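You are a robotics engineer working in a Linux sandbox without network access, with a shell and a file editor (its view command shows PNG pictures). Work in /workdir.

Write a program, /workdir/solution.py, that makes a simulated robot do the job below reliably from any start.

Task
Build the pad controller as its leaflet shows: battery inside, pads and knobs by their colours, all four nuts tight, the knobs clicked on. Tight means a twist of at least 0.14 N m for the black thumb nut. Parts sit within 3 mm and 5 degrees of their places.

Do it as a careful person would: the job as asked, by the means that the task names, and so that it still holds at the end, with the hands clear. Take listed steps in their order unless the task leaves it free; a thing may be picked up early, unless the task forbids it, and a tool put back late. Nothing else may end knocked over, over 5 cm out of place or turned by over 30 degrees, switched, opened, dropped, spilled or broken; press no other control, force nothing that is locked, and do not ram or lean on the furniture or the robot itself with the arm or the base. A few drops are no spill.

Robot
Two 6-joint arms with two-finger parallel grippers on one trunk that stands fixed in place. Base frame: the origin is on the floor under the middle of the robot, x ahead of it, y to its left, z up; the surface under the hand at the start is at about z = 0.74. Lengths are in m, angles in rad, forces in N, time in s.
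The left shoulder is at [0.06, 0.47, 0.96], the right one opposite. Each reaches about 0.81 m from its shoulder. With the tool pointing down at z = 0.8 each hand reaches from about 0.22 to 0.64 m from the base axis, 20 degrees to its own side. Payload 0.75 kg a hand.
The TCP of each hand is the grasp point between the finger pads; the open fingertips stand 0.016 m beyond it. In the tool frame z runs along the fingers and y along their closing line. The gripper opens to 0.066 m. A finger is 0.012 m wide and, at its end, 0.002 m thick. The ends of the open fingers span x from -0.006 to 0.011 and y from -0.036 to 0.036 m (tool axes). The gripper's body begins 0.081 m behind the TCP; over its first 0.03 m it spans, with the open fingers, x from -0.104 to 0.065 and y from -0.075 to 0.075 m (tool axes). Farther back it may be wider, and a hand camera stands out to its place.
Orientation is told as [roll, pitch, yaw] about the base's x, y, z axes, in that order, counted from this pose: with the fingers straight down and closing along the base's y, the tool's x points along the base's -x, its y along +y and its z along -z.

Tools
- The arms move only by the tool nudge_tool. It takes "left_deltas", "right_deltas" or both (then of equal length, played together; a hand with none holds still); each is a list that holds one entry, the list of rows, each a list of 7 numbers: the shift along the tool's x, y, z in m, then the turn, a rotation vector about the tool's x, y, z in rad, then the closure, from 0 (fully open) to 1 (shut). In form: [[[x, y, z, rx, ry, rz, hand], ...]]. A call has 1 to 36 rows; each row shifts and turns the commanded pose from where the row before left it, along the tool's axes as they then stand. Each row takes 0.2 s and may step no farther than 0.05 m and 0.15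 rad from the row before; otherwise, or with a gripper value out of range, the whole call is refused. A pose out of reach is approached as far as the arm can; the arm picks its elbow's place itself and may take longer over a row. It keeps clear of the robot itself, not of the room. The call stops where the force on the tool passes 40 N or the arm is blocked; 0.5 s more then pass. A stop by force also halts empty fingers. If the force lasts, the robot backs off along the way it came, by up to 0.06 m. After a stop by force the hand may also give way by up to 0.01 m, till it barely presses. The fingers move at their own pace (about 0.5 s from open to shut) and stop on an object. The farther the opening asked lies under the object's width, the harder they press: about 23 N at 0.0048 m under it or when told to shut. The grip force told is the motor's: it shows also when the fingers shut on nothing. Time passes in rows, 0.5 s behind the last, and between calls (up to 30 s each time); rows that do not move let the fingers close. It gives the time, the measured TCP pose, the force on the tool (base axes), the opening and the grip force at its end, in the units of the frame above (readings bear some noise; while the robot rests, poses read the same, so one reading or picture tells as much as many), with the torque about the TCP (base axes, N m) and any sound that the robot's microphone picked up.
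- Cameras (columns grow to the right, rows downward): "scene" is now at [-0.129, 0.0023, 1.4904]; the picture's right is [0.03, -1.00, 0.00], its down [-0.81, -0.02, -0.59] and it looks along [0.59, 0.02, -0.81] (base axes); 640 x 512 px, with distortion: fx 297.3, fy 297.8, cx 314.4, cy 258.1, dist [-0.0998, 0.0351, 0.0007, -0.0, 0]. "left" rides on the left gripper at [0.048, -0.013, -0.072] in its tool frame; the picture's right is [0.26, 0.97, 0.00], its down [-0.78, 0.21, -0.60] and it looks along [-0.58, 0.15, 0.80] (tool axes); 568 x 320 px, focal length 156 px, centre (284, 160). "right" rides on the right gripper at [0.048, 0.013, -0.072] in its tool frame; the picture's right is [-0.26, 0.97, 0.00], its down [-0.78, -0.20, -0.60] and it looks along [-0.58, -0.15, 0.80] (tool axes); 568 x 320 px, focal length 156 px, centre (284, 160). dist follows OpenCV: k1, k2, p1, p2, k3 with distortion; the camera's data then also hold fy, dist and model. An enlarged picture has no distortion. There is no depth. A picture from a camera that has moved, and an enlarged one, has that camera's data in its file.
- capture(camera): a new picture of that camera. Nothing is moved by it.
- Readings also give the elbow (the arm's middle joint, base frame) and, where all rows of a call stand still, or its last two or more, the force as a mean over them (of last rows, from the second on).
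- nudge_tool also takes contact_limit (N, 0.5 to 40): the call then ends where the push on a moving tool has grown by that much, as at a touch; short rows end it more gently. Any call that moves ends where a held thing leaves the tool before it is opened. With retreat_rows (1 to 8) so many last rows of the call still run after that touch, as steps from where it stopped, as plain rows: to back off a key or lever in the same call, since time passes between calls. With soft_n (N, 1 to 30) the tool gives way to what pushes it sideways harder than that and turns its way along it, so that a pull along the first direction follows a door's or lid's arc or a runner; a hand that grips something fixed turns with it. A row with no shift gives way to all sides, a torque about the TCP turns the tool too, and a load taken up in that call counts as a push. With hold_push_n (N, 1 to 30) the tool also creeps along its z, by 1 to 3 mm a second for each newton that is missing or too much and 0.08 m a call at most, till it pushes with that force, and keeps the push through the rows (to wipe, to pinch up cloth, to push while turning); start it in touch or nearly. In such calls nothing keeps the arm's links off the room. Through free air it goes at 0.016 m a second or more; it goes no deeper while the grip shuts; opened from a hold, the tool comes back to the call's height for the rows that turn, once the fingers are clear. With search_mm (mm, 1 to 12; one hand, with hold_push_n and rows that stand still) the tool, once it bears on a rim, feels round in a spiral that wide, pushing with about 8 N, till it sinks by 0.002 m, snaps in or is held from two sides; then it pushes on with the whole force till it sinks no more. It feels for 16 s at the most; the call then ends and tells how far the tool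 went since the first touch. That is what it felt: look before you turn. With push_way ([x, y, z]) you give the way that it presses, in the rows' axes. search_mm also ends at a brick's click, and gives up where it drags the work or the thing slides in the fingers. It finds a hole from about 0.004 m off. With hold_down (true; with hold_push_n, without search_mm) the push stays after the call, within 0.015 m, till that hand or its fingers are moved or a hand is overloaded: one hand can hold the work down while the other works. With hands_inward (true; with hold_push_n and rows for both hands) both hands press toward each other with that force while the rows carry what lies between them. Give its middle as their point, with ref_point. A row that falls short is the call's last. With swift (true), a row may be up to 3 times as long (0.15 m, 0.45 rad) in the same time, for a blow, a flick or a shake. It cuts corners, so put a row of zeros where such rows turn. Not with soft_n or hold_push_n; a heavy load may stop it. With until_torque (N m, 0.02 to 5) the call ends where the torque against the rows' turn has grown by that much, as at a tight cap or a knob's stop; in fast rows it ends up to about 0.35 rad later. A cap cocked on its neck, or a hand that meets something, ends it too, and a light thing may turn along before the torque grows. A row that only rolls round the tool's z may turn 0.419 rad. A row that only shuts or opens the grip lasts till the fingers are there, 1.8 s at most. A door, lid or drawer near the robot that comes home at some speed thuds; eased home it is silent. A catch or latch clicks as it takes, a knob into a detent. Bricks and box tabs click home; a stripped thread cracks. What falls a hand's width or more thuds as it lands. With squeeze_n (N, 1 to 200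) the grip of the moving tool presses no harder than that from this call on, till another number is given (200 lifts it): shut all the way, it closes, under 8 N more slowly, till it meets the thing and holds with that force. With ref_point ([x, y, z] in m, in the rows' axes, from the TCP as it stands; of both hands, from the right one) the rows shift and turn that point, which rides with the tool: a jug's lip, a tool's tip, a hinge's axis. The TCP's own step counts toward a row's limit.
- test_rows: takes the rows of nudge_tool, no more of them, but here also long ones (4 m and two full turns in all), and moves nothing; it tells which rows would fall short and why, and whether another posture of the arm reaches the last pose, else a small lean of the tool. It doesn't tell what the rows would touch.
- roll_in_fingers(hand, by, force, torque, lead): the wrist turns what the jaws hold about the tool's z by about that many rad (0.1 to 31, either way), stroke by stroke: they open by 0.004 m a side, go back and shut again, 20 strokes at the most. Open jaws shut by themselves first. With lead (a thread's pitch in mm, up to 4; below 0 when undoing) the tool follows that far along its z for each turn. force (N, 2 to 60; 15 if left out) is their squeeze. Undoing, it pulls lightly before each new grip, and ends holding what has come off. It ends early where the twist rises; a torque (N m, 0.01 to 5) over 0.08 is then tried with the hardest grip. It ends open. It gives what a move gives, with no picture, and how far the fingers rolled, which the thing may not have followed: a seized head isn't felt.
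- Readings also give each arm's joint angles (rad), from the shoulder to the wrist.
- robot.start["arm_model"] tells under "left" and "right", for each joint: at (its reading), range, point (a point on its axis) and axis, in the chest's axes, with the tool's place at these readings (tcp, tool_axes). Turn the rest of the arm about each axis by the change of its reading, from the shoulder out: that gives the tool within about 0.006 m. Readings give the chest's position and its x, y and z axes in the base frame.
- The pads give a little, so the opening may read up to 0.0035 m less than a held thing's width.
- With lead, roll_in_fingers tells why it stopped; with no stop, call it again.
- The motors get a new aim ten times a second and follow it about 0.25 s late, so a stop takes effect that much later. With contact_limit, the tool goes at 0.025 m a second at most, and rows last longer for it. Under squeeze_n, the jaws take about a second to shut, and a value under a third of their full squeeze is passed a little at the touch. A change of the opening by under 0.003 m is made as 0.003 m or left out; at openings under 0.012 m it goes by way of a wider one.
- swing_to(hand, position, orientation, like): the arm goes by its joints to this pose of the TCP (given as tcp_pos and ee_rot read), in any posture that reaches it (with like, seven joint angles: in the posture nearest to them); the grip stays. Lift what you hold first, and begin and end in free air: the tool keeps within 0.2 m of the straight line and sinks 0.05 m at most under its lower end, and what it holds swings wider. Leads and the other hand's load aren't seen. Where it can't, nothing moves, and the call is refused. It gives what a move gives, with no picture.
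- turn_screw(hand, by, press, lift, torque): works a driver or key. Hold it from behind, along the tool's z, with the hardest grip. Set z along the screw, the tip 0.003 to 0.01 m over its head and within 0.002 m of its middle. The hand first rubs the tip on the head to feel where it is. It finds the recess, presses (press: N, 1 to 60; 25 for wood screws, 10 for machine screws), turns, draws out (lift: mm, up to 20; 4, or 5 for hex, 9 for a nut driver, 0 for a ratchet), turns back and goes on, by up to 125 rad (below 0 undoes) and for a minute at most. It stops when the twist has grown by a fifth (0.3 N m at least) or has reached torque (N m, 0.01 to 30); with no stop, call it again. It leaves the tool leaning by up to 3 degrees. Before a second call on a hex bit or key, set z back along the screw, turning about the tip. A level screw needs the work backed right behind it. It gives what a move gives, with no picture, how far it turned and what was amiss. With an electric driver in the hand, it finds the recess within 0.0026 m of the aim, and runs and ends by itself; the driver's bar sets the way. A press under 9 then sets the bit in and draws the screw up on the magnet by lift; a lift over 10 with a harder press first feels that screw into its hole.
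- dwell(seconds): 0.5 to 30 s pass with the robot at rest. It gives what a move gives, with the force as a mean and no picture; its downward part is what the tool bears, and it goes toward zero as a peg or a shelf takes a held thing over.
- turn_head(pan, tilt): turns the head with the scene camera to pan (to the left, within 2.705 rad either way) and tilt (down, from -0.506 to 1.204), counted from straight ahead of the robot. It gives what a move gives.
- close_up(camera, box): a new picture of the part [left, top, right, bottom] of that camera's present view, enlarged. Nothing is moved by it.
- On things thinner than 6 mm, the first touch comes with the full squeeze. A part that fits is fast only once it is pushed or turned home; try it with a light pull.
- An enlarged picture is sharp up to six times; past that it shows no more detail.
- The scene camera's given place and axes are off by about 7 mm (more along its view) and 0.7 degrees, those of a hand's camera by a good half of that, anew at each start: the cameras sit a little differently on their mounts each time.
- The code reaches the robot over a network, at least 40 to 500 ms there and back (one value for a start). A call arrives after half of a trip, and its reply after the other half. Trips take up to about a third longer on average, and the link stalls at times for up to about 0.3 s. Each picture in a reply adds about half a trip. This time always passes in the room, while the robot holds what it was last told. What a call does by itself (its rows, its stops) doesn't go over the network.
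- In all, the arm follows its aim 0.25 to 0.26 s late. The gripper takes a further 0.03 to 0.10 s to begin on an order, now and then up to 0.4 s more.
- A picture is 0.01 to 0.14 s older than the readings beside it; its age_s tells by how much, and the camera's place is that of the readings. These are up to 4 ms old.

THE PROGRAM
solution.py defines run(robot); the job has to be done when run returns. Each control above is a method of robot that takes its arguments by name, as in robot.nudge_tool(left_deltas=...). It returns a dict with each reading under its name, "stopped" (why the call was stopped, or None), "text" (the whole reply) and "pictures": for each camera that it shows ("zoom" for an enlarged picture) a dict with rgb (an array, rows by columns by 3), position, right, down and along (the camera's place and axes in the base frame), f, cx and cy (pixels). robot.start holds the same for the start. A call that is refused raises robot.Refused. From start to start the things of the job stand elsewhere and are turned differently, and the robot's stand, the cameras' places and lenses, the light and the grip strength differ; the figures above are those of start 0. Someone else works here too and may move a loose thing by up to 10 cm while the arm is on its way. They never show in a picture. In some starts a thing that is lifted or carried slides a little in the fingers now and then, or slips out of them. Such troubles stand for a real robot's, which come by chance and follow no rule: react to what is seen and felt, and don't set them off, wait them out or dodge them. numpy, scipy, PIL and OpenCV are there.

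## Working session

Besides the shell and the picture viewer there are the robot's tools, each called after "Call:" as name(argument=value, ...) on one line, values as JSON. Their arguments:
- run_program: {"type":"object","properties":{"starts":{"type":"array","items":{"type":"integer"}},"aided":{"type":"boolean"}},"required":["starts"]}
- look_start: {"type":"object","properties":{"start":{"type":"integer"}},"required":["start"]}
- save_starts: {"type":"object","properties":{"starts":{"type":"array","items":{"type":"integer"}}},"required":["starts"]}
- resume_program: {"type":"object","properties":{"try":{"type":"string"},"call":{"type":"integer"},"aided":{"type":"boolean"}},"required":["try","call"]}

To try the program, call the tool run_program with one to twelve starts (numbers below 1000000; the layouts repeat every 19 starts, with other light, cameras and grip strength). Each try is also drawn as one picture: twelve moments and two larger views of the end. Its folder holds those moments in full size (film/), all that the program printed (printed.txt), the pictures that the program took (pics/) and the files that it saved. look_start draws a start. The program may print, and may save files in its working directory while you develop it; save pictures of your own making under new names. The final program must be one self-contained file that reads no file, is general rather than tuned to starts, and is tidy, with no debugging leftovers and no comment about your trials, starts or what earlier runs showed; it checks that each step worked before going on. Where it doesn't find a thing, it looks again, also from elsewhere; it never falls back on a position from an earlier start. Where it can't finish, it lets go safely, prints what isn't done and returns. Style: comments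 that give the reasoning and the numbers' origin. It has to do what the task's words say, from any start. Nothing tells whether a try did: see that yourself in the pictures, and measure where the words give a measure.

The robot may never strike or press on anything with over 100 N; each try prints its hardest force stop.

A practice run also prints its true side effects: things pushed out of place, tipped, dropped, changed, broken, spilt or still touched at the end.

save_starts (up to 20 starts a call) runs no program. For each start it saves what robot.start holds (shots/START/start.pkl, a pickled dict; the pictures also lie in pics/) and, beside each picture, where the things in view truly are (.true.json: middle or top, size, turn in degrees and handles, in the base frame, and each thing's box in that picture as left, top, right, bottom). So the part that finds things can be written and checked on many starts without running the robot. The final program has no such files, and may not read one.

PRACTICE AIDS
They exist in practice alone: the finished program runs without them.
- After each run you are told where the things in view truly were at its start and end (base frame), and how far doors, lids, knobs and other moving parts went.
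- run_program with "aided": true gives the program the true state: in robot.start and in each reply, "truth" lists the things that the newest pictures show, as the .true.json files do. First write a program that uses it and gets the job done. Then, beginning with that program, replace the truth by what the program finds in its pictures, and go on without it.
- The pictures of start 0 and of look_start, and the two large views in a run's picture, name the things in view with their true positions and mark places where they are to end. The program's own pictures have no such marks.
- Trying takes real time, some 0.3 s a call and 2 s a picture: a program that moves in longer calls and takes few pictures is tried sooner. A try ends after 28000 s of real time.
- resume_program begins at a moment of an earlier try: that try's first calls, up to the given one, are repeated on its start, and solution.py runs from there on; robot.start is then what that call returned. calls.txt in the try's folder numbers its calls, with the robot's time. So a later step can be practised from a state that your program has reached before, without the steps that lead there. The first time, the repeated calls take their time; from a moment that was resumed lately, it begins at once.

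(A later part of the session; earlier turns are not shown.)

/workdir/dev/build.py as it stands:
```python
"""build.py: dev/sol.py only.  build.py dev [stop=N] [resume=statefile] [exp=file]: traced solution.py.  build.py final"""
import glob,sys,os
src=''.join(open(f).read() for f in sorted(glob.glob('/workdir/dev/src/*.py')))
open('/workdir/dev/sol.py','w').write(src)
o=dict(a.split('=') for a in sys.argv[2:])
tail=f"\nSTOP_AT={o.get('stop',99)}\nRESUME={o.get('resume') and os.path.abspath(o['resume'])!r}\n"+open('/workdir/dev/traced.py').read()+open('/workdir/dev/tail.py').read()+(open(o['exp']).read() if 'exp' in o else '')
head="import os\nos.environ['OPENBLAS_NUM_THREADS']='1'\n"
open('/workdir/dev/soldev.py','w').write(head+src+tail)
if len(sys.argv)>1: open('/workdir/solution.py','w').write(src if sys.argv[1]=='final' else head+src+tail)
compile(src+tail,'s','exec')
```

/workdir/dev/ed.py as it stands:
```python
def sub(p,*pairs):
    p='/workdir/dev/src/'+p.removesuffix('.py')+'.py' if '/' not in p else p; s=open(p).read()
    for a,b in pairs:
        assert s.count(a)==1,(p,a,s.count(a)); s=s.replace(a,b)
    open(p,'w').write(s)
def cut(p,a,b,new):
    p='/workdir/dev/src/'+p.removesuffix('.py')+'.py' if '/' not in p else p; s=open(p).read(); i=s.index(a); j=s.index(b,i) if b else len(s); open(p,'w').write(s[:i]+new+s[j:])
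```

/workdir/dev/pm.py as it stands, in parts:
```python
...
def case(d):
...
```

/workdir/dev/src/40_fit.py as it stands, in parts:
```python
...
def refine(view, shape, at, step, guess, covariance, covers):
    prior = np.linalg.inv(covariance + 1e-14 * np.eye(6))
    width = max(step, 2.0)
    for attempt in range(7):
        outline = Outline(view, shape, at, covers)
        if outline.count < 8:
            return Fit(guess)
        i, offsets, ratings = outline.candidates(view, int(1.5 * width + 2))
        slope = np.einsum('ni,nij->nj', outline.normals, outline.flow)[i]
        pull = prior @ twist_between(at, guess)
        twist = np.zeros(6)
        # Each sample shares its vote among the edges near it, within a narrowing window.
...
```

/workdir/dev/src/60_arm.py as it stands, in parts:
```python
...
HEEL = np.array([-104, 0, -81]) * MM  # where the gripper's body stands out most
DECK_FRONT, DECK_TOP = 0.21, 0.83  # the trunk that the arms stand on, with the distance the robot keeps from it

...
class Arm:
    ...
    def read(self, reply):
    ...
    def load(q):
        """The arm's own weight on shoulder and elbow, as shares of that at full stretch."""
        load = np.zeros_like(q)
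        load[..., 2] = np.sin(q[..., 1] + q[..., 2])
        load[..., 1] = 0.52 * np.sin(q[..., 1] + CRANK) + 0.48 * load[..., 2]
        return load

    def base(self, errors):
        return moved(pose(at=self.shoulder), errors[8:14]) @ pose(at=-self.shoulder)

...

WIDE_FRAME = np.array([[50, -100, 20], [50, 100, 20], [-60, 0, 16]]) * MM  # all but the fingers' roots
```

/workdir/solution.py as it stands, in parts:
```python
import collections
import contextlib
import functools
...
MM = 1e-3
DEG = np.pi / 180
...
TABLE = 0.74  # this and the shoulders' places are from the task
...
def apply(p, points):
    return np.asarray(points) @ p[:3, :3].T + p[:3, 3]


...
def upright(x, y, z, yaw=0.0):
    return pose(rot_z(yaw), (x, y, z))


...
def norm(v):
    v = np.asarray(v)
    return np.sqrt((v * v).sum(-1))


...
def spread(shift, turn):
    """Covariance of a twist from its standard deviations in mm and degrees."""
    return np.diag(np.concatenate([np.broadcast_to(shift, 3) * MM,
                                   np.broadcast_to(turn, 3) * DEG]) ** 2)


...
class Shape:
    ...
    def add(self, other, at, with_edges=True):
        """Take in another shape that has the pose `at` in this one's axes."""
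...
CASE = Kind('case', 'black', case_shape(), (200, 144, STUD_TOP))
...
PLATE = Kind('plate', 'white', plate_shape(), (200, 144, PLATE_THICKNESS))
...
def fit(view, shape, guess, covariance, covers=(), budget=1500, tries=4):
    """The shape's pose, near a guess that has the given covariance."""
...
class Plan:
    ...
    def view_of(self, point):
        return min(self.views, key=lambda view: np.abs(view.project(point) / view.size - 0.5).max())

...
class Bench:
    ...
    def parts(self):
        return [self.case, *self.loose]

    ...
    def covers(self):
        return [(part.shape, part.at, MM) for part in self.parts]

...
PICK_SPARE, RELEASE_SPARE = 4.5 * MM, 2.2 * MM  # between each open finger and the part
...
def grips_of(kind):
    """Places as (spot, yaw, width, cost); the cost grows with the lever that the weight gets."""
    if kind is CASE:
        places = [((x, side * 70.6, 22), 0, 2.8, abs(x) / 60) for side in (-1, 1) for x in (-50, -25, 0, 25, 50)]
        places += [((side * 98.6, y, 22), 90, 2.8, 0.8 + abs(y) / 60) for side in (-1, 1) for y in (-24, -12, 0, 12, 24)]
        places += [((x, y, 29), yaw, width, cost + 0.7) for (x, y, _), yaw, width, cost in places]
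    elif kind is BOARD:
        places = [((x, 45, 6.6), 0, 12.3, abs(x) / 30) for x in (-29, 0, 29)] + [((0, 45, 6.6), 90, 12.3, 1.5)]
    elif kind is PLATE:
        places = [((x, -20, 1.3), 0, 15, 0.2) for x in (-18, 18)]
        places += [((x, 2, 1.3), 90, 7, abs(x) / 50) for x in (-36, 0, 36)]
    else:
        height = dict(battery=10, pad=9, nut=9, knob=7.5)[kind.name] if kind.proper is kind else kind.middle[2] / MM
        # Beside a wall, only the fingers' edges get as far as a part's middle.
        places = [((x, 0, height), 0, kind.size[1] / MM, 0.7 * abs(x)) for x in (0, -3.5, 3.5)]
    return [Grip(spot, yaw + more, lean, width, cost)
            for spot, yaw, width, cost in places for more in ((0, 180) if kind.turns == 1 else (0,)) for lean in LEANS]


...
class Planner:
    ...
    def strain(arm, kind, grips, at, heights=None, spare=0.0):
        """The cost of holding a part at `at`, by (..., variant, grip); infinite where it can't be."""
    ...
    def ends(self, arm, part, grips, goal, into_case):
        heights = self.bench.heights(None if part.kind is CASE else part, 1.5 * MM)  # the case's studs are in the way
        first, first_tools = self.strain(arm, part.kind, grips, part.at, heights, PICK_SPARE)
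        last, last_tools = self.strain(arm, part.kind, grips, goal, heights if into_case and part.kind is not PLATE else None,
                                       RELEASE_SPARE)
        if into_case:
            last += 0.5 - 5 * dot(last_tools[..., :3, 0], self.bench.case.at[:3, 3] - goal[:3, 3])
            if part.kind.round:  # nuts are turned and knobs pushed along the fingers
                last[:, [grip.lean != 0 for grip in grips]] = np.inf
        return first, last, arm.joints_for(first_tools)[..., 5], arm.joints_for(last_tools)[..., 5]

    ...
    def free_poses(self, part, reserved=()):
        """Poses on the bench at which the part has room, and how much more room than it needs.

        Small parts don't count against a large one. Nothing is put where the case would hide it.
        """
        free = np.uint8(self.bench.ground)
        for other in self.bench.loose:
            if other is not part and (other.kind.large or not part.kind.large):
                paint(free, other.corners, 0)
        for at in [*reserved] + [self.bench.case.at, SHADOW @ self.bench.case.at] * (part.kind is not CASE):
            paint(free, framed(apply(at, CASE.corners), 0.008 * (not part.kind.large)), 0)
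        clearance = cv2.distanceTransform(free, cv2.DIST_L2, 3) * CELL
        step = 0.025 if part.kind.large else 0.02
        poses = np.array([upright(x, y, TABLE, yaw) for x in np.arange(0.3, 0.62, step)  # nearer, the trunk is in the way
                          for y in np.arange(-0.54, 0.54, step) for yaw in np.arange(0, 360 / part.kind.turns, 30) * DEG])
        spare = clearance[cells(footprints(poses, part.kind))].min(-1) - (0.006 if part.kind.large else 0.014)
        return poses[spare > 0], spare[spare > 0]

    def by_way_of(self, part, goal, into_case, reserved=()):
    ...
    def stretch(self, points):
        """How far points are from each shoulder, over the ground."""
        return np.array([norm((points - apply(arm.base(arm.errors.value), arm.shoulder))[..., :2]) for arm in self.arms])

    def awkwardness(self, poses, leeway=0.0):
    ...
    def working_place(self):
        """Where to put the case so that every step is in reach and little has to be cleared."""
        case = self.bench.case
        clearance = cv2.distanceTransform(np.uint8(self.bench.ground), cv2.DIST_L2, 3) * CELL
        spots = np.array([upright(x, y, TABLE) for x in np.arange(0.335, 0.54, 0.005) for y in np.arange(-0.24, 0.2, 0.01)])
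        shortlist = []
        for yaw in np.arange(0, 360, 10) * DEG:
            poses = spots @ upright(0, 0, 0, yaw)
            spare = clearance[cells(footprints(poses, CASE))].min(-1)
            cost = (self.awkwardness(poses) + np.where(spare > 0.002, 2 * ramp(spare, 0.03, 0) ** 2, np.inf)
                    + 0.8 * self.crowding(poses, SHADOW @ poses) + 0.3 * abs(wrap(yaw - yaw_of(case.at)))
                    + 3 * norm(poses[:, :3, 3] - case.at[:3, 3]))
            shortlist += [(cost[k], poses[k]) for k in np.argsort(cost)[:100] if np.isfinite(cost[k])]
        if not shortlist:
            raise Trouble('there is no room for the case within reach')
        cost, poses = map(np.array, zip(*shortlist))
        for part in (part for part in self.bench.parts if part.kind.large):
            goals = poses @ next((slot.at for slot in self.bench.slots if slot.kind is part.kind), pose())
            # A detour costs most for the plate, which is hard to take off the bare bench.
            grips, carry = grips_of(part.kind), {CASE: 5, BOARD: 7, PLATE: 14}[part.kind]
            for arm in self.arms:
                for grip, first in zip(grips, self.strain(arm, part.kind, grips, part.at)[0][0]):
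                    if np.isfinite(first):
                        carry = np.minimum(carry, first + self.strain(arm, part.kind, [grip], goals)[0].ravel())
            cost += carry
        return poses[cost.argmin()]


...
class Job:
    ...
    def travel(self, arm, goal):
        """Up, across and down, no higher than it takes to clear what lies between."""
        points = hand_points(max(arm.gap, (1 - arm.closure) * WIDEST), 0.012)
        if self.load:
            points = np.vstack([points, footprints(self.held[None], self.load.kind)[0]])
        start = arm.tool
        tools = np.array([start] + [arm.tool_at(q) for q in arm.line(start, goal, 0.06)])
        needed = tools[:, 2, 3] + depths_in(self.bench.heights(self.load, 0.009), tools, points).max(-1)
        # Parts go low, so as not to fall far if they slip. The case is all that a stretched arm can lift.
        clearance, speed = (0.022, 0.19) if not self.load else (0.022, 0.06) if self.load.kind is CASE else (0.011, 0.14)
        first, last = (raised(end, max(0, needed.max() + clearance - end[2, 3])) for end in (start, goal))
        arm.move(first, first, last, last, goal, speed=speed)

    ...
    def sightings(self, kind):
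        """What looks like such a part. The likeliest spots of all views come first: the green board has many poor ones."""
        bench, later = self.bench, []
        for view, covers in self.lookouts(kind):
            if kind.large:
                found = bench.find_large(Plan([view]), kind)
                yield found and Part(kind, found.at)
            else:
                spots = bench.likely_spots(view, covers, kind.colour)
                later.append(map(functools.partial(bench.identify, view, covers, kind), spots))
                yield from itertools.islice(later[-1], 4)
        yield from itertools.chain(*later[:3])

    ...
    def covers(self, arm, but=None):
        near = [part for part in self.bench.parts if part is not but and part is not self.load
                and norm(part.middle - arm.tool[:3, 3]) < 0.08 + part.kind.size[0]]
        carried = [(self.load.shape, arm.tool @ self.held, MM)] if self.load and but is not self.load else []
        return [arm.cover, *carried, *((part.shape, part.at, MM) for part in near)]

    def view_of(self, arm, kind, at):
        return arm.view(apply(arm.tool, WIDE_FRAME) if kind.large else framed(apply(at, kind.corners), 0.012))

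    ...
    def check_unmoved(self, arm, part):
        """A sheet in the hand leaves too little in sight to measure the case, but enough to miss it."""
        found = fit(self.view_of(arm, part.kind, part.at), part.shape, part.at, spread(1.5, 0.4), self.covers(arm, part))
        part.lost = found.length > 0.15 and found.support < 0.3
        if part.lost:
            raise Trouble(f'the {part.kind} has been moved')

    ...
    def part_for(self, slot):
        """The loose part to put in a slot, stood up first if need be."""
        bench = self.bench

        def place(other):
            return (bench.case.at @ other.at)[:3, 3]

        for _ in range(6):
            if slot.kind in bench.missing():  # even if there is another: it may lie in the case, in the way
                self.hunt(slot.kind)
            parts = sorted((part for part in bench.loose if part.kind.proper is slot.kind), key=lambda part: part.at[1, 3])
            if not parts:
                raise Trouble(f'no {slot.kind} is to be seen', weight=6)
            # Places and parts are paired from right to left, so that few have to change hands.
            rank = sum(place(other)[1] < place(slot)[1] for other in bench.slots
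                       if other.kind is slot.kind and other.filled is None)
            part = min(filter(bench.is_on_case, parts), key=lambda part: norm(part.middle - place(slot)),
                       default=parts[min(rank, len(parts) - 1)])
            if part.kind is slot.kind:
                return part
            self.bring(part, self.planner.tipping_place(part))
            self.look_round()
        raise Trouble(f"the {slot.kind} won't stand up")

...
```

```bash
cd /workdir && cat > /tmp/e.py <<'EOF'
import sys; sys.path.insert(0,'dev')
from ed import *
sub('10_geometry',('import collections\n','''"""Builds the pad controller as its leaflet shows: battery, board, pads, plate, nuts, knobs.

The kit's parts are modelled by their edges, and everything is measured by fitting these to enlarged
pictures. The head finds the parts. The hands' cameras first correct the arms' own readings, and then
measure each part, how it sits in the fingers, and its place in the case. A step counts as done once
it has been seen, felt or heard to have worked. After any trouble the hands put down what they hold,
the bench is looked over again, and the first step that isn't done is planned anew.
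"""

import collections
'''))
sub('60_arm',('''

WIDE_FRAME = np.array([[50, -100, 20], [50, 100, 20], [-60, 0, 16]]) * MM  # all but the fingers' roots
''',''),
("DECK_FRONT, DECK_TOP =","WIDE_FRAME = np.array([[50, -100, 20], [50, 100, 20], [-60, 0, 16]]) * MM  # a hand's view, less the fingers' roots\nDECK_FRONT, DECK_TOP ="))
sub('75_planning',
('''        places += [((side * 98.6, y, 22), 90, 2.8, 0.8 + abs(y) / 60) for side in (-1, 1) for y in (-24, -12, 0, 12, 24)]
''','''        places += [((side * 98.6, y, 22), 90, 2.8, 0.8 + abs(y) / 60) for side in (-1, 1) for y in range(-24, 25, 12)]
'''),
('for x in (-50, -25, 0, 25, 50)]','for x in range(-50, 51, 25)]'),
('''        last, last_tools = self.strain(arm, part.kind, grips, goal, heights if into_case and part.kind is not PLATE else None,
                                       RELEASE_SPARE)
''','''        cramped = into_case and part.kind is not PLATE
        last, last_tools = self.strain(arm, part.kind, grips, goal, heights if cramped else None, RELEASE_SPARE)
'''),
('''        poses = np.array([upright(x, y, TABLE, yaw) for x in np.arange(0.3, 0.62, step)  # nearer, the trunk is in the way
                          for y in np.arange(-0.54, 0.54, step) for yaw in np.arange(0, 360 / part.kind.turns, 30) * DEG])
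''','''        poses = np.array([upright(x, y, TABLE, yaw)
                          for x in np.arange(0.3, 0.62, step)  # nearer, the trunk is in the way
                          for y in np.arange(-0.54, 0.54, step)
                          for yaw in np.arange(0, 360 / part.kind.turns, 30) * DEG])
'''),
('''        return np.array([norm((points - apply(arm.base(arm.errors.value), arm.shoulder))[..., :2]) for arm in self.arms])
''','''        shoulders = [apply(arm.base(arm.errors.value), arm.shoulder) for arm in self.arms]
        return np.array([norm((points - shoulder)[..., :2]) for shoulder in shoulders])
'''),
('''        spots = np.array([upright(x, y, TABLE) for x in np.arange(0.335, 0.54, 0.005) for y in np.arange(-0.24, 0.2, 0.01)])
''','''        spots = np.array([upright(x, y, TABLE) for x in np.arange(0.335, 0.54, 0.005)
                          for y in np.arange(-0.24, 0.2, 0.01)])
'''))
sub('80_job',
('''        clearance, speed = (0.022, 0.19) if not self.load else (0.022, 0.06) if self.load.kind is CASE else (0.011, 0.14)
''','''        clearance, speed = {None: (0.022, 0.19), CASE: (0.022, 0.06)}.get(self.load and self.load.kind, (0.011, 0.14))
'''),
('''"""What looks like such a part. The likeliest spots of all views come first: the green board has many poor ones."""''',
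 '''"""What looks like such a part, the likeliest spots of all views first: the green board has many poor ones."""'''),
('''        found = fit(self.view_of(arm, part.kind, part.at), part.shape, part.at, spread(1.5, 0.4), self.covers(arm, part))
''','''        view = self.view_of(arm, part.kind, part.at)
        found = fit(view, part.shape, part.at, spread(1.5, 0.4), self.covers(arm, part))
'''),
('''            parts = sorted((part for part in bench.loose if part.kind.proper is slot.kind), key=lambda part: part.at[1, 3])
''','''            parts = [part for part in bench.loose if part.kind.proper is slot.kind]
'''),
('''            rank = sum(place(other)[1]''','''            parts.sort(key=lambda part: part.at[1, 3])
            rank = sum(place(other)[1]'''))
EOF
python /tmp/e.py && python dev/build.py final && awk 'length>120{print FILENAME": "FNR": "length}' solution.py; tail -3 dev/src/60_arm.py; cat > /tmp/unused.py <<'EOF'
import ast,re,collections
src=open('/workdir/solution.py').read(); t=ast.parse(src)
names=collections.Counter()
defs=set()
for n in ast.walk(t):
    if isinstance(n,ast.Name):
        if isinstance(n.ctx,ast.Load): names[n.id]+=1
        else: defs.add(n.id)
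    elif isinstance(n,ast.Attribute):
        if isinstance(n.ctx,ast.Load): names[n.attr]+=1
        else: defs.add(n.attr)
    elif isinstance(n,(ast.FunctionDef,ast.ClassDef)): defs.add(n.name)
print('unused',[d for d in defs if not names[d] and not d.startswith('_')])
for f in ast.walk(t):
    if isinstance(f,ast.FunctionDef):
        loads={n.id for n in ast.walk(f) if isinstance(n,ast.Name) and isinstance(n.ctx,ast.Load)}
        st={n.id for n in ast.walk(f) if isinstance(n,ast.Name) and not isinstance(n.ctx,ast.Load)}|{a.arg for a in f.args.args}
        u=st-loads-{'_','self'}
        if u: print(f.name,u)
EOF
python /tmp/unused.py; grep -n "open(\|pickle\|print(" solution.py; wc solution.py
```

```text
            if found.support < 0.8:
                found = fit(view, shape, found.at, share * doubt, [self.cover], 8000)
        return found.support > 0.6 and self.errors.learn(self.eye, at, found, noise)
unused ['run', 'attempt']
refine {'attempt'}
2308:                print(f'Trouble: {trouble}.')
2332:        print('Not done:', ', '.join(str(slot.kind) for slot in job.bench.to_do))
2334:        print('The pad controller is built.')
  2334  14648 117305 solution.py
```

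```bash
cd /workdir && grep -n "attempt" dev/src/40_fit.py; sed -i 's/for attempt in /for _ in /' dev/src/40_fit.py; grep -n -B12 -A14 "for _ in" dev/src/40_fit.py | sed -n 1,70p; cat dev/traced.py; python dev/build.py dev
```

```text
197:    for attempt in range(7):
185-    for at, step in itertools.islice(search(view, shape, guess, covariance, covers, budget), tries):
186-        found = refine(view, shape, at, step, guess, covariance, covers)
187-        if found.support > best.support + 0.03:
188-            best = found
189-        if best.support > 0.9:
190-            break
191-    return best
192-
193-
194-def refine(view, shape, at, step, guess, covariance, covers):
195-    prior = np.linalg.inv(covariance + 1e-14 * np.eye(6))
196-    width = max(step, 2.0)
197:    for _ in range(7):
198-        outline = Outline(view, shape, at, covers)
199-        if outline.count < 8:
200-            return Fit(guess)
201-        i, offsets, ratings = outline.candidates(view, int(1.5 * width + 2))
202-        slope = np.einsum('ni,nij->nj', outline.normals, outline.flow)[i]
203-        pull = prior @ twist_between(at, guess)
204-        twist = np.zeros(6)
205-        # Each sample shares its vote among the edges near it, within a narrowing window.
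206-        for sigma in np.geomspace(width, max(0.6, width / 3), 5):
207-            miss = offsets - slope @ twist
208-            votes = ratings ** 2 * np.exp(-0.5 * (miss / sigma) ** 2)
209-            shares = votes / (np.bincount(i, votes, outline.count)[i] + 0.15) * outline.weights[i]
210-            information = slope.T @ (slope * shares[:, None]) / sigma ** 2
211-            twist = np.linalg.solve(information + prior, slope.T @ (shares * offsets) / sigma ** 2 + pull)
TRACE_IN=['seat','bed_in','tow_case','tighten','click','run_down']; TRACE_OUT=['check_unmoved','touch','gauge','nip','holds_fast']
```

```bash
cd /workdir && python dev/build.py dev
```

```text
(no output)
```

Call:
run_program(starts=[125,126,127,128,129,130,131,132,133,134,136,137], aided=true)

```text
start 125: the program ran to its end; ended at 1680 s after 1568 calls; force stops 0; side effects: none; picture: runs/041_start125/film.png
truly, at the start (base frame, m): pad controller case middle [0.572, -0.046, 0.765], turned 2.0 degrees; block battery middle [0.419, 0.005, 0.748], turned 72.0 degrees; green circuit board middle [0.514, 0.222, 0.762], turned -77.0 degrees; red drum pad middle [0.477, 0.076, 0.747], turned -90.0 degrees; yellow drum pad middle [0.354, 0.034, 0.747], turned -37.0 degrees; green drum pad middle [0.351, 0.295, 0.747], turned -148.0 degrees; blue drum pad middle [0.538, 0.102, 0.747], turned 23.0 degrees; blue drum pad middle [0.302, 0.248, 0.747], turned -91.0 degrees; red drum pad middle [0.337, 0.165, 0.747], turned -92.0 degrees; yellow drum pad middle [0.39, 0.239, 0.747], turned 120.0 degrees; green drum pad middle [0.345, 0.093, 0.747], turned -110.0 degrees; white face plate middle [0.546, -0.246, 0.759], turned -93.0 degrees; black thumb nut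 middle [0.384, -0.082, 0.747], turned 2.0 degrees; black thumb nut middle [0.425, -0.108, 0.747], turned 4.0 degrees; black thumb nut middle [0.384, -0.182, 0.747], turned 103.0 degrees; black thumb nut middle [0.33, -0.257, 0.747], turned -135.0 degrees
truly, at the end (base frame, m): pad controller case middle [0.351, -0.039, 0.765], turned 90.0 degrees; block battery middle [0.352, -0.038, 0.756], turned 90.0 degrees; green circuit board middle [0.351, -0.038, 0.779], turned 89.0 degrees; red drum pad middle [0.348, -0.092, 0.777], turned -91.0 degrees; yellow drum pad middle [0.349, -0.057, 0.777], turned -1.0 degrees; green drum pad middle [0.394, 0.015, 0.777], turned -91.0 degrees; blue drum pad middle [0.393, -0.093, 0.777], turned 0.0 degrees; blue drum pad middle [0.35, 0.016, 0.777], turned -1.0 degrees; red drum pad middle [0.393, -0.057, 0.777], turned -1.0 degrees; yellow drum pad middle [0.394, -0.021, 0.777], turned 179.0 degrees; green drum pad middle [0.349, -0.02, 0.777], turned -91.0 degrees; white face plate middle [0.351, -0.039, 0.778], turned 90.0 degrees; black thumb nut middle [0.292, -0.125, 0.786], turned 18.0 degrees; black thumb nut middle [0.408, -0.126, 0.786], turned -10.0 degrees; black thumb nut middle [0.41, 0.046, 0.786], turned 58.0 degrees; black thumb nut middle [0.294, 0.047, 0.786], turned -135.0 degrees
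Trouble: the right arm stopped in row 1 (right hand): the held thing left the tool.
Trouble: the right arm stopped in row 16 (right hand): the held thing left the tool.
Trouble: the fingers closed to 0 mm on the plate.
The pad controller is built.
calls 1568 pics 346 real 2721 cpu 65

start 126: the program ran to its end; ended at 1633 s after 1590 calls; force stops 0; side effects: none; picture: runs/041_start126/film.png
truly, at the start (base frame, m): pad controller case middle [0.552, -0.002, 0.765], turned -90.0 degrees; block battery middle [0.357, 0.074, 0.748], turned -161.0 degrees; green circuit board middle [0.374, 0.375, 0.762], turned 87.0 degrees; red drum pad middle [0.462, 0.187, 0.747], turned 165.0 degrees; yellow drum pad middle [0.334, 0.242, 0.747], turned 81.0 degrees; blue drum pad middle [0.444, 0.235, 0.747], turned -84.0 degrees; blue drum pad middle [0.371, 0.187, 0.747], turned -163.0 degrees; red drum pad middle [0.315, 0.178, 0.747], turned 82.0 degrees; green drum pad middle [0.433, 0.05, 0.747], turned 21.0 degrees; white face plate middle [0.575, -0.258, 0.759], turned -95.0 degrees; black thumb nut middle [0.345, -0.123, 0.747], turned -49.0 degrees; black thumb nut middle [0.357, -0.019, 0.747], turned 73.0 degrees; black thumb nut middle [0.443, -0.161, 0.747], turned -22.0 degrees; black thumb nut middle [0.397, -0.239, 0.747], turned -83.0 degrees; small orange knob middle [0.431, -0.03, 0.748], turned -65.0 degrees; small black knob middle [0.361, -0.335, 0.748], turned -145.0 degrees
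truly, at the end (base frame, m): pad controller case middle [0.36, -0.034, 0.765], turned -83.0 degrees; block battery middle [0.359, -0.034, 0.755], turned -82.0 degrees; green circuit board middle [0.36, -0.035, 0.779], turned -83.0 degrees; red drum pad middle [0.355, 0.019, 0.777], turned 97.0 degrees; yellow drum pad middle [0.32, -0.057, 0.777], turned -84.0 degrees; green drum pad middle [0.364, -0.052, 0.777], turned 96.0 degrees; blue drum pad middle [0.312, 0.014, 0.777], turned -83.0 degrees; blue drum pad middle [0.368, -0.088, 0.777], turned -84.0 degrees; red drum pad middle [0.316, -0.022, 0.777], turned 6.0 degrees; yellow drum pad middle [0.359, -0.016, 0.777], turned -83.0 degrees; green drum pad middle [0.324, -0.093, 0.777], turned -83.0 degrees; white face plate middle [0.36, -0.034, 0.778], turned -83.0 degrees; black thumb nut middle [0.313, -0.127, 0.786], turned -71.0 degrees; black thumb nut middle [0.407, 0.058, 0.786], turned 77.0 degrees; black thumb nut middle [0.292, 0.044, 0.786], turned 1.0 degrees; black thumb nut middle [0.428, -0.113, 0.786], turned -104.0 degrees
The pad controller is built.
calls 1590 pics 317 real 2751 cpu 58

start 127: the program ran to its end; ended at 2138 s after 1484 calls; force stops 0; side effects: none; picture: runs/041_start127/film.png
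truly, at the start (base frame, m): pad controller case middle [0.583, 0.031, 0.765], turned 90.0 degrees; block battery middle [0.397, 0.059, 0.748], turned -142.0 degrees; green circuit board middle [0.637, 0.282, 0.769], turned -142.0 degrees; red drum pad middle [0.386, 0.158, 0.747], turned -104.0 degrees; yellow drum pad middle [0.335, -0.01, 0.747], turned -72.0 degrees; green drum pad middle [0.335, 0.327, 0.747], turned -107.0 degrees; blue drum pad middle [0.396, 0.209, 0.747], turned 159.0 degrees; blue drum pad middle [0.336, 0.154, 0.747], turned -5.0 degrees; red drum pad middle [0.333, 0.226, 0.747], turned -23.0 degrees; yellow drum pad middle [0.449, 0.289, 0.747], turned -109.0 degrees; green drum pad middle [0.402, -0.004, 0.747], turned -151.0 degrees; white face plate middle [0.601, -0.278, 0.759], turned -95.0 degrees; black thumb nut middle [0.472, -0.028, 0.747], turned 166.0 degrees; black thumb nut middle [0.392, -0.125, 0.747], turned -151.0 degrees; black thumb nut middle [0.297, -0.096, 0.747], turned -167.0 degrees; black thumb nut middle [0.482, -0.252, 0.747], turned -28.0 degrees
truly, at the end (base frame, m): pad controller case middle [0.334, 0.011, 0.765], turned 91.0 degrees; block battery middle [0.334, 0.012, 0.755], turned 91.0 degrees; green circuit board middle [0.333, 0.011, 0.779], turned 91.0 degrees; red drum pad middle [0.333, -0.043, 0.777], turned -89.0 degrees; yellow drum pad middle [0.332, -0.007, 0.777], turned -89.0 degrees; green drum pad middle [0.374, 0.066, 0.777], turned 1.0 degrees; blue drum pad middle [0.331, 0.065, 0.777], turned -178.0 degrees; blue drum pad middle [0.377, -0.042, 0.777], turned 92.0 degrees; red drum pad middle [0.376, -0.006, 0.777], turned -89.0 degrees; yellow drum pad middle [0.374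, 0.03, 0.777], turned -179.0 degrees; green drum pad middle [0.331, 0.029, 0.777], turned -89.0 degrees; white face plate middle [0.333, 0.012, 0.778], turned 91.0 degrees; black thumb nut middle [0.274, 0.096, 0.786], turned 63.0 degrees; black thumb nut middle [0.39, 0.098, 0.786], turned 117.0 degrees; black thumb nut middle [0.277, -0.076, 0.786], turned 130.0 degrees; black thumb nut middle [0.393, -0.074, 0.786], turned -12.0 degrees
Trouble: the battery is not where it was.
Trouble: the left arm stopped in row 7 (left hand): the held thing left the tool.
The pad controller is built.
calls 1484 pics 325 real 3356 cpu 70

start 128: the program ran to its end; ended at 2082 s after 1502 calls; force stops 1, the hardest at 40 N; side effects: none; picture: runs/041_start128/film.png
truly, at the start (base frame, m): pad controller case middle [0.572, 0.012, 0.765], turned -90.0 degrees; block battery middle [0.432, -0.003, 0.748], turned 103.0 degrees; green circuit board middle [0.568, 0.338, 0.761], turned 20.0 degrees; red drum pad middle [0.423, 0.163, 0.747], turned 10.0 degrees; yellow drum pad middle [0.319, 0.153, 0.747], turned -126.0 degrees; green drum pad middle [0.281, 0.341, 0.747], turned 79.0 degrees; blue drum pad middle [0.448, 0.117, 0.747], turned 100.0 degrees; blue drum pad middle [0.285, 0.239, 0.747], turned 85.0 degrees; red drum pad middle [0.356, 0.226, 0.747], turned -116.0 degrees; yellow drum pad middle [0.372, 0.314, 0.747], turned -92.0 degrees; green drum pad middle [0.455, 0.057, 0.747], turned 166.0 degrees; white face plate middle [0.577, -0.26, 0.759], turned -86.0 degrees; black thumb nut middle [0.459, -0.072, 0.747], turned -30.0 degrees; black thumb nut middle [0.414, -0.091, 0.747], turned 39.0 degrees; black thumb nut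 middle [0.38, -0.194, 0.747], turned 154.0 degrees; black thumb nut middle [0.423, -0.339, 0.747], turned 29.0 degrees
truly, at the end (base frame, m): pad controller case middle [0.361, 0.005, 0.765], turned -177.0 degrees; block battery middle [0.36, 0.006, 0.756], turned -177.0 degrees; green circuit board middle [0.361, 0.005, 0.779], turned -177.0 degrees; red drum pad middle [0.416, 0.006, 0.777], turned 3.0 degrees; yellow drum pad middle [0.379, 0.004, 0.777], turned -177.0 degrees; green drum pad middle [0.305, 0.044, 0.777], turned -88.0 degrees; blue drum pad middle [0.308, -0.001, 0.777], turned 3.0 degrees; blue drum pad middle [0.413, 0.05, 0.777], turned 4.0 degrees; red drum pad middle [0.377, 0.048, 0.777], turned -87.0 degrees; yellow drum pad middle [0.341, 0.046, 0.777], turned -86.0 degrees; green drum pad middle [0.343, 0.002, 0.777], turned -177.0 degrees; white face plate middle [0.36, 0.004, 0.778], turned -176.0 degrees; black thumb nut middle [0.443, 0.068, 0.786], turned 49.0 degrees; black thumb nut middle [0.271, 0.058, 0.786], turned 73.0 degrees; black thumb nut middle [0.45, -0.048, 0.786], turned 141.0 degrees; black thumb nut middle [0.278, -0.058, 0.786], turned 79.0 degrees
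Trouble: the case is not in the fingers as it should be.
Trouble: the left arm stopped in row 1 (left hand): the held thing left the tool.
Trouble: the right arm stopped in row 13 (right hand): the held thing left the tool.
The pad controller is built.
calls 1502 pics 326 real 3355 cpu 65

start 129: the program ran to its end; ended at 1933 s after 1466 calls; force stops 0; side effects: none; picture: runs/041_start129/film.png
truly, at the start (base frame, m): pad controller case middle [0.494, 0.006, 0.765], turned 2.0 degrees; block battery middle [0.347, -0.094, 0.748], turned -98.0 degrees; green circuit board middle [0.517, 0.316, 0.751], turned 64.0 degrees; red drum pad middle [0.445, 0.156, 0.747], turned -168.0 degrees; yellow drum pad middle [0.321, -0.021, 0.747], turned -113.0 degrees; green drum pad middle [0.333, 0.266, 0.747], turned 44.0 degrees; blue drum pad middle [0.373, 0.203, 0.747], turned 177.0 degrees; blue drum pad middle [0.323, 0.112, 0.747], turned -66.0 degrees; red drum pad middle [0.32, 0.198, 0.747], turned -112.0 degrees; yellow drum pad middle [0.388, 0.251, 0.747], turned -90.0 degrees; green drum pad middle [0.32, 0.05, 0.747], turned -134.0 degrees; white face plate middle [0.575, -0.285, 0.759], turned -77.0 degrees; black thumb nut middle [0.505, -0.138, 0.747], turned -96.0 degrees; black thumb nut middle [0.442, -0.104, 0.747], turned -48.0 degrees; black thumb nut middle [0.418, -0.163, 0.747], turned 65.0 degrees; black thumb nut middle [0.317, -0.273, 0.747], turned -96.0 degrees
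truly, at the end (base frame, m): pad controller case middle [0.376, -0.023, 0.765], turned 96.0 degrees; block battery middle [0.376, -0.024, 0.755], turned 96.0 degrees; green circuit board middle [0.377, -0.023, 0.779], turned 96.0 degrees; red drum pad middle [0.38, -0.077, 0.777], turned 96.0 degrees; yellow drum pad middle [0.377, -0.041, 0.777], turned -174.0 degrees; green drum pad middle [0.413, 0.035, 0.777], turned -176.0 degrees; blue drum pad middle [0.369, 0.03, 0.777], turned -174.0 degrees; blue drum pad middle [0.424, -0.072, 0.777], turned 6.0 degrees; red drum pad middle [0.42, -0.037, 0.777], turned 94.0 degrees; yellow drum pad middle [0.416, -0.001, 0.777], turned -174.0 degrees; green drum pad middle [0.373, -0.005, 0.777], turned -83.0 degrees; white face plate middle [0.376, -0.023, 0.778], turned 96.0 degrees; black thumb nut middle [0.425, 0.068, 0.786], turned -102.0 degrees; black thumb nut middle [0.443, -0.103, 0.786], turned -68.0 degrees; black thumb nut middle [0.309, 0.056, 0.786], turned 77.0 degrees; black thumb nut middle [0.328, -0.115, 0.786], turned -120.0 degrees
The pad controller is built.
calls 1466 pics 308 real 3103 cpu 54

start 130: the program ran to its end; ended at 1977 s after 1645 calls; force stops 0; side effects: none; picture: runs/041_start130/film.png
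truly, at the start (base frame, m): pad controller case middle [0.585, 0.036, 0.765], turned -79.0 degrees; block battery middle [0.375, 0.16, 0.748], turned 118.0 degrees; green circuit board middle [0.556, 0.324, 0.768], turned 139.0 degrees; red drum pad middle [0.46, 0.159, 0.747], turned 157.0 degrees; yellow drum pad middle [0.29, 0.082, 0.747], turned 174.0 degrees; green drum pad middle [0.284, 0.345, 0.747], turned 115.0 degrees; blue drum pad middle [0.388, 0.244, 0.747], turned 141.0 degrees; blue drum pad middle [0.368, 0.093, 0.747], turned -147.0 degrees; red drum pad middle [0.283, 0.203, 0.747], turned -88.0 degrees; yellow drum pad middle [0.318, 0.271, 0.747], turned 121.0 degrees; green drum pad middle [0.458, 0.053, 0.747], turned -156.0 degrees; white face plate middle [0.599, -0.262, 0.759], turned -91.0 degrees; black thumb nut middle [0.419, -0.029, 0.747], turned -4.0 degrees; black thumb nut middle [0.486, -0.207, 0.747], turned -17.0 degrees; black thumb nut middle [0.381, -0.1, 0.747], turned 108.0 degrees; black thumb nut middle [0.409, -0.201, 0.747], turned -63.0 degrees
truly, at the end (base frame, m): pad controller case middle [0.346, 0.006, 0.765], turned -88.0 degrees; block battery middle [0.345, 0.006, 0.756], turned -88.0 degrees; green circuit board middle [0.346, 0.005, 0.779], turned -89.0 degrees; red drum pad middle [0.303, 0.023, 0.777], turned 91.0 degrees; yellow drum pad middle [0.347, 0.024, 0.777], turned 92.0 degrees; green drum pad middle [0.348, -0.013, 0.777], turned 1.0 degrees; blue drum pad middle [0.302, 0.059, 0.777], turned 91.0 degrees; blue drum pad middle [0.349, -0.048, 0.777], turned -89.0 degrees; red drum pad middle [0.346, 0.06, 0.777], turned 2.0 degrees; yellow drum pad middle [0.304, -0.013, 0.777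], turned 2.0 degrees; green drum pad middle [0.305, -0.049, 0.777], turned -179.0 degrees; white face plate middle [0.347, 0.005, 0.778], turned -88.0 degrees; black thumb nut middle [0.291, -0.082, 0.786], turned 42.0 degrees; black thumb nut middle [0.406, -0.078, 0.786], turned 6.0 degrees; black thumb nut middle [0.402, 0.094, 0.786], turned 63.0 degrees; black thumb nut middle [0.286, 0.09, 0.786], turned -95.0 degrees
Trouble: the black knob is not where it was.
The pad controller is built.
calls 1645 pics 369 real 2974 cpu 84

start 131: the program ran to its end; ended at 2098 s after 1466 calls; force stops 0; side effects: none; picture: runs/041_start131/film.png
truly, at the start (base frame, m): pad controller case middle [0.553, 0.072, 0.765], turned 13.0 degrees; block battery middle [0.406, 0.092, 0.748], turned 83.0 degrees; green circuit board middle [0.496, 0.324, 0.768], turned 155.0 degrees; red drum pad middle [0.449, 0.257, 0.747], turned 150.0 degrees; yellow drum pad middle [0.323, 0.125, 0.747], turned 88.0 degrees; green drum pad middle [0.308, 0.378, 0.747], turned 75.0 degrees; blue drum pad middle [0.397, 0.313, 0.747], turned -93.0 degrees; blue drum pad middle [0.328, 0.207, 0.747], turned -139.0 degrees; red drum pad middle [0.301, 0.31, 0.747], turned -119.0 degrees; green drum pad middle [0.387, 0.173, 0.747], turned -112.0 degrees; white face plate middle [0.549, -0.239, 0.759], turned -93.0 degrees; black thumb nut middle [0.503, -0.069, 0.747], turned -69.0 degrees; black thumb nut middle [0.393, -0.052, 0.747], turned -59.0 degrees; black thumb nut middle [0.39, -0.17, 0.747], turned 123.0 degrees; black thumb nut middle [0.392, -0.246, 0.747], turned -177.0 degrees; small orange knob middle [0.308, 0.006, 0.748], turned -148.0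 degrees
truly, at the end (base frame, m): pad controller case middle [0.342, -0.017, 0.765], turned -93.0 degrees; block battery middle [0.341, -0.018, 0.756], turned -93.0 degrees; green circuit board middle [0.342, -0.017, 0.779], turned -94.0 degrees; red drum pad middle [0.301, 0.004, 0.777], turned 176.0 degrees; yellow drum pad middle [0.299, -0.032, 0.777], turned 87.0 degrees; green drum pad middle [0.342, -0.035, 0.777], turned -95.0 degrees; blue drum pad middle [0.303, 0.04, 0.777], turned -96.0 degrees; blue drum pad middle [0.34, -0.071, 0.777], turned -93.0 degrees; red drum pad middle [0.347, 0.037, 0.777], turned -4.0 degrees; yellow drum pad middle [0.345, 0.001, 0.777], turned -4.0 degrees; green drum pad middle [0.296, -0.068, 0.777], turned -93.0 degrees; white face plate middle [0.342, -0.017, 0.778], turned -93.0 degrees; black thumb nut middle [0.289, 0.072, 0.786], turned -54.0 degrees; black thumb nut middle [0.279, -0.1, 0.786], turned -60.0 degrees; black thumb nut middle [0.404, 0.065, 0.786], turned -177.0 degrees; black thumb nut middle [0.395, -0.106, 0.786], turned -177.0 degrees
Trouble: the green pad is not at its place.
The pad controller is built.
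calls 1466 pics 324 real 3353 cpu 58

start 132: the program ran to its end; ended at 1716 s after 1467 calls; force stops 0; side effects: none; picture: runs/041_start132/film.png
truly, at the start (base frame, m): pad controller case middle [0.557, -0.021, 0.765], turned -87.0 degrees; block battery middle [0.377, 0.027, 0.748], turned 166.0 degrees; green circuit board middle [0.506, 0.275, 0.768], turned 12.0 degrees; red drum pad middle [0.47, 0.142, 0.747], turned 93.0 degrees; yellow drum pad middle [0.38, 0.097, 0.747], turned 101.0 degrees; green drum pad middle [0.297, 0.308, 0.747], turned -108.0 degrees; blue drum pad middle [0.339, 0.242, 0.747], turned 30.0 degrees; blue drum pad middle [0.296, 0.162, 0.747], turned -80.0 degrees; red drum pad middle [0.29, 0.247, 0.747], turned 81.0 degrees; yellow drum pad middle [0.353, 0.336, 0.747], turned 13.0 degrees; green drum pad middle [0.439, 0.062, 0.747], turned -178.0 degrees; white face plate middle [0.553, -0.253, 0.759], turned -94.0 degrees; black thumb nut middle [0.41, -0.019, 0.747], turned 102.0 degrees; black thumb nut middle [0.397, -0.148, 0.747], turned -139.0 degrees; black thumb nut middle [0.385, -0.192, 0.747], turned -84.0 degrees; black thumb nut middle [0.377, -0.276, 0.747], turned -48.0 degrees
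truly, at the end (base frame, m): pad controller case middle [0.352, -0.01, 0.765], turned 179.0 degrees; block battery middle [0.352, -0.01, 0.755], turned 179.0 degrees; green circuit board middle [0.351, -0.01, 0.779], turned 179.0 degrees; red drum pad middle [0.405, -0.013, 0.777], turned 89.0 degrees; yellow drum pad middle [0.369, -0.013, 0.777], turned 180.0 degrees; green drum pad middle [0.297, 0.033, 0.777], turned 89.0 degrees; blue drum pad middle [0.405, 0.031, 0.777], turned -1.0 degrees; blue drum pad middle [0.298, -0.012, 0.777], turned -91.0 degrees; red drum pad middle [0.37, 0.032, 0.777], turned 89.0 degrees; yellow drum pad middle [0.334, 0.032, 0.777], turned -1.0 degrees; green drum pad middle [0.333, -0.012, 0.777], turned 180.0 degrees; white face plate middle [0.352, -0.01, 0.778], turned 179.0 degrees; black thumb nut middle [0.439, 0.047, 0.786], turned 30.0 degrees; black thumb nut middle [0.267, 0.049, 0.786], turned -140.0 degrees; black thumb nut middle [0.437, -0.069, 0.786], turned -98.0 degrees; black thumb nut middle [0.265, -0.067, 0.786], turned -28.0 degrees
Trouble: the left arm stopped in row 8 (left hand): the held thing left the tool.
Trouble: the case is not where it was.
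The pad controller is built.
calls 1467 pics 327 real 2812 cpu 70

start 133: the program ran to its end; ended at 1771 s after 1424 calls; force stops 0; side effects: none; picture: runs/041_start133/film.png
truly, at the start (base frame, m): pad controller case middle [0.54, -0.005, 0.765], turned -90.0 degrees; block battery middle [0.42, 0.005, 0.748], turned 113.0 degrees; green circuit board middle [0.477, 0.258, 0.768], turned 37.0 degrees; yellow drum pad middle [0.422, 0.118, 0.747], turned 8.0 degrees; green drum pad middle [0.318, 0.308, 0.747], turned -93.0 degrees; blue drum pad middle [0.287, 0.108, 0.747], turned -78.0 degrees; red drum pad middle [0.314, 0.25, 0.747], turned 108.0 degrees; green drum pad middle [0.35, 0.114, 0.747], turned 85.0 degrees; white face plate middle [0.574, -0.271, 0.759], turned -91.0 degrees; black thumb nut middle [0.393, -0.054, 0.747], turned 16.0 degrees; black thumb nut middle [0.381, -0.11, 0.747], turned 36.0 degrees; black thumb nut middle [0.359, -0.188, 0.747], turned -59.0 degrees; black thumb nut middle [0.457, -0.303, 0.747], turned 77.0 degrees; small orange knob middle [0.321, 0.018, 0.748], turned 103.0 degrees; small black knob middle [0.397, -0.24, 0.748], turned -150.0 degrees; small purple knob middle [0.286, -0.158, 0.748], turned 51.0 degrees
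truly, at the end (base frame, m): pad controller case middle [0.345, -0.025, 0.765], turned -93.0 degrees; block battery middle [0.345, -0.026, 0.756], turned -93.0 degrees; green circuit board middle [0.346, -0.025, 0.779], turned -93.0 degrees; red drum pad middle [0.305, -0.006, 0.777], turned 177.0 degrees; yellow drum pad middle [0.303, -0.042, 0.777], turned -3.0 degrees; green drum pad middle [0.347, -0.044, 0.777], turned 87.0 degrees; blue drum pad middle [0.307, 0.03, 0.777], turned -3.0 degrees; blue drum pad middle [0.346, -0.08, 0.777], turned -3.0 degrees; red drum pad middle [0.351, 0.028, 0.777], turned 177.0 degrees; yellow drum pad middle [0.349, -0.008, 0.777], turned -93.0 degrees; green drum pad middle [0.301, -0.078, 0.777], turned 88.0 degrees; white face plate middle [0.346, -0.025, 0.778], turned -92.0 degrees; black thumb nut middle [0.284, -0.108, 0.786], turned 15.0 degrees; black thumb nut middle [0.291, 0.063, 0.786], turned 38.0 degrees; black thumb nut middle [0.407, 0.058, 0.786], turned -101.0 degrees; black thumb nut middle [0.4, -0.113, 0.786], turned 95.0 degrees
Trouble: the battery is not where it was.
The pad controller is built.
calls 1424 pics 319 real 2762 cpu 61

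start 134: the program ran to its end; ended at 1833 s after 1480 calls; force stops 0; side effects: none; picture: runs/041_start134/film.png
truly, at the start (base frame, m): pad controller case middle [0.589, -0.038, 0.765], turned -95.0 degrees; block battery middle [0.462, -0.119, 0.748], turned 75.0 degrees; green circuit board middle [0.435, 0.247, 0.766], turned 169.0 degrees; red drum pad middle [0.389, 0.105, 0.747], turned 132.0 degrees; yellow drum pad middle [0.298, 0.034, 0.747], turned 142.0 degrees; green drum pad middle [0.297, 0.225, 0.747], turned 1.0 degrees; blue drum pad middle [0.366, 0.019, 0.747], turned 122.0 degrees; red drum pad middle [0.304, 0.13, 0.747], turned -119.0 degrees; green drum pad middle [0.526, 0.11, 0.747], turned -67.0 degrees; white face plate middle [0.586, -0.281, 0.759], turned -76.0 degrees; black thumb nut middle [0.424, -0.174, 0.747], turned 117.0 degrees; black thumb nut middle [0.391, -0.246, 0.747], turned -66.0 degrees; black thumb nut middle [0.388, -0.102, 0.747], turned -35.0 degrees; black thumb nut middle [0.462, -0.275, 0.747], turned 172.0 degrees; small orange knob middle [0.284, -0.061, 0.748], turned 128.0 degrees; small black knob middle [0.427, -0.299, 0.748], turned 179.0 degrees
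truly, at the end (base frame, m): pad controller case middle [0.344, -0.037, 0.765], turned -89.0 degrees; block battery middle [0.343, -0.038, 0.756], turned -89.0 degrees; green circuit board middle [0.345, -0.036, 0.779], turned -89.0 degrees; red drum pad middle [0.303, -0.019, 0.777], turned 90.0 degrees; yellow drum pad middle [0.303, -0.055, 0.777], turned 0.0 degrees; green drum pad middle [0.347, -0.055, 0.777], turned 91.0 degrees; blue drum pad middle [0.302, 0.017, 0.777], turned -89.0 degrees; blue drum pad middle [0.347, -0.091, 0.777], turned 0.0 degrees; red drum pad middle [0.347, 0.018, 0.777], turned -90.0 degrees; yellow drum pad middle [0.347, -0.018, 0.777], turned -89.0 degrees; green drum pad middle [0.304, -0.091, 0.777], turned -90.0 degrees; white face plate middle [0.345, -0.037, 0.778], turned -89.0 degrees; black thumb nut middle [0.285, 0.049, 0.786], turned 116.0 degrees; black thumb nut middle [0.401, 0.05, 0.786], turned -112.0 degrees; black thumb nut middle [0.403, -0.122, 0.786], turned -84.0 degrees; black thumb nut middle [0.287, -0.123, 0.786], turned 173.0 degrees
Trouble: the nut is not where it was.
The pad controller is built.
calls 1480 pics 328 real 2767 cpu 63

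start 136: the program ran to its end; ended at 2555 s after 1714 calls; force stops 0; side effects: none; picture: runs/041_start136/film.png
truly, at the start (base frame, m): pad controller case middle [0.615, 0.136, 0.765], turned -96.0 degrees; block battery middle [0.392, 0.111, 0.748], turned 138.0 degrees; green circuit board middle [0.553, 0.393, 0.768], turned -56.0 degrees; red drum pad middle [0.374, 0.297, 0.747], turned -64.0 degrees; yellow drum pad middle [0.467, 0.144, 0.747], turned -143.0 degrees; green drum pad middle [0.445, 0.442, 0.747], turned -77.0 degrees; blue drum pad middle [0.448, 0.295, 0.747], turned -103.0 degrees; blue drum pad middle [0.387, 0.407, 0.747], turned 117.0 degrees; red drum pad middle [0.395, 0.349, 0.747], turned 33.0 degrees; green drum pad middle [0.409, 0.208, 0.747], turned -65.0 degrees; white face plate middle [0.617, -0.116, 0.759], turned -89.0 degrees; black thumb nut middle [0.489, 0.005, 0.747], turned -5.0 degrees; black thumb nut middle [0.473, 0.074, 0.747], turned 107.0 degrees; black thumb nut middle [0.434, -0.076, 0.747], turned -129.0 degrees; black thumb nut middle [0.475, -0.252, 0.747], turned -31.0 degrees; small orange knob middle [0.386, -0.029, 0.748], turned -133.0 degrees
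truly, at the end (base frame, m): pad controller case middle [0.424, -0.16, 0.765], turned -72.0 degrees; block battery middle [0.424, -0.16, 0.756], turned -72.0 degrees; green circuit board middle [0.424, -0.16, 0.779], turned -72.0 degrees; red drum pad middle [0.379, -0.156, 0.777], turned 18.0 degrees; yellow drum pad middle [0.39, -0.19, 0.777], turned -162.0 degrees; green drum pad middle [0.432, -0.176, 0.777], turned -72.0 degrees; blue drum pad middle [0.443, -0.21, 0.777], turned -162.0 degrees; blue drum pad middle [0.367, -0.121, 0.777], turned -72.0 degrees; red drum pad middle [0.409, -0.108, 0.777], turned 108.0 degrees; yellow drum pad middle [0.421, -0.142, 0.777], turned -72.0 degrees; green drum pad middle [0.401, -0.224, 0.777], turned -71.0 degrees; white face plate middle [0.425, -0.16, 0.778], turned -72.0 degrees; black thumb nut middle [0.506, -0.223, 0.786], turned -30.0 degrees; black thumb nut middle [0.452, -0.06, 0.786], turned -58.0 degrees; black thumb nut middle [0.342, -0.096, 0.786], turned 128.0 degrees; black thumb nut middle [0.396, -0.259, 0.786], turned -25.0 degrees
The pad controller is built.
calls 1714 pics 354 real 3476 cpu 69

start 137: the program ran to its end; ended at 1818 s after 1551 calls; force stops 0; side effects: none; picture: runs/041_start137/film.png
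truly, at the start (base frame, m): pad controller case middle [0.64, -0.105, 0.765], turned -90.0 degrees; block battery middle [0.508, -0.144, 0.748], turned 33.0 degrees; green circuit board middle [0.702, 0.161, 0.767], turned 98.0 degrees; red drum pad middle [0.458, -0.007, 0.747], turned -81.0 degrees; yellow drum pad middle [0.503, 0.077, 0.747], turned 22.0 degrees; green drum pad middle [0.405, 0.273, 0.747], turned 88.0 degrees; blue drum pad middle [0.474, 0.137, 0.747], turned -69.0 degrees; blue drum pad middle [0.406, 0.015, 0.747], turned -9.0 degrees; red drum pad middle [0.399, 0.129, 0.747], turned 74.0 degrees; yellow drum pad middle [0.413, 0.206, 0.747], turned 57.0 degrees; green drum pad middle [0.584, 0.074, 0.747], turned -12.0 degrees; white face plate middle [0.631, -0.352, 0.759], turned -90.0 degrees; black thumb nut middle [0.537, -0.072, 0.747], turned 5.0 degrees; black thumb nut middle [0.493, -0.211, 0.747], turned 86.0 degrees; black thumb nut middle [0.462, -0.284, 0.747], turned -149.0 degrees; black thumb nut middle [0.502, -0.338, 0.747], turned 170.0 degrees
truly, at the end (base frame, m): pad controller case middle [0.424, -0.012, 0.765], turned 91.0 degrees; block battery middle [0.424, -0.013, 0.755], turned 92.0 degrees; green circuit board middle [0.423, -0.012, 0.779], turned 92.0 degrees; red drum pad middle [0.423, -0.066, 0.777], turned -179.0 degrees; yellow drum pad middle [0.421, -0.031, 0.777], turned 2.0 degrees; green drum pad middle [0.464, 0.043, 0.777], turned 179.0 degrees; blue drum pad middle [0.467, -0.065, 0.777], turned -88.0 degrees; blue drum pad middle [0.42, 0.042, 0.777], turned 92.0 degrees; red drum pad middle [0.466, -0.029, 0.777], turned 91.0 degrees; yellow drum pad middle [0.465, 0.007, 0.777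], turned 2.0 degrees; green drum pad middle [0.421, 0.006, 0.777], turned -88.0 degrees; white face plate middle [0.423, -0.012, 0.778], turned 91.0 degrees; black thumb nut middle [0.484, -0.097, 0.786], turned 56.0 degrees; black thumb nut middle [0.364, 0.073, 0.786], turned 153.0 degrees; black thumb nut middle [0.48, 0.075, 0.786], turned 156.0 degrees; black thumb nut middle [0.368, -0.099, 0.786], turned 173.0 degrees
Trouble: the right arm stopped in row 2 (right hand): the held thing left the tool.
Trouble: the orange knob is not where it was.
Trouble: no hand can get the orange knob to its place.
Trouble: no hand can get the orange knob to its place.
Trouble: no hand can get the orange knob to its place.
Trouble: no hand can get the orange knob to its place.
Trouble: no hand can get the orange knob to its place.
Trouble: no hand can get the orange knob to its place.
Trouble: no hand can get the orange knob to its place.
Trouble: no hand can get the orange knob to its place.
Trouble: no hand can get the orange knob to its place.
Trouble: no hand can get the orange knob to its place.
Trouble: no hand can get the orange knob to its place.
Not done: orange knob
calls 1551 pics 380 real 2808 cpu 86
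```

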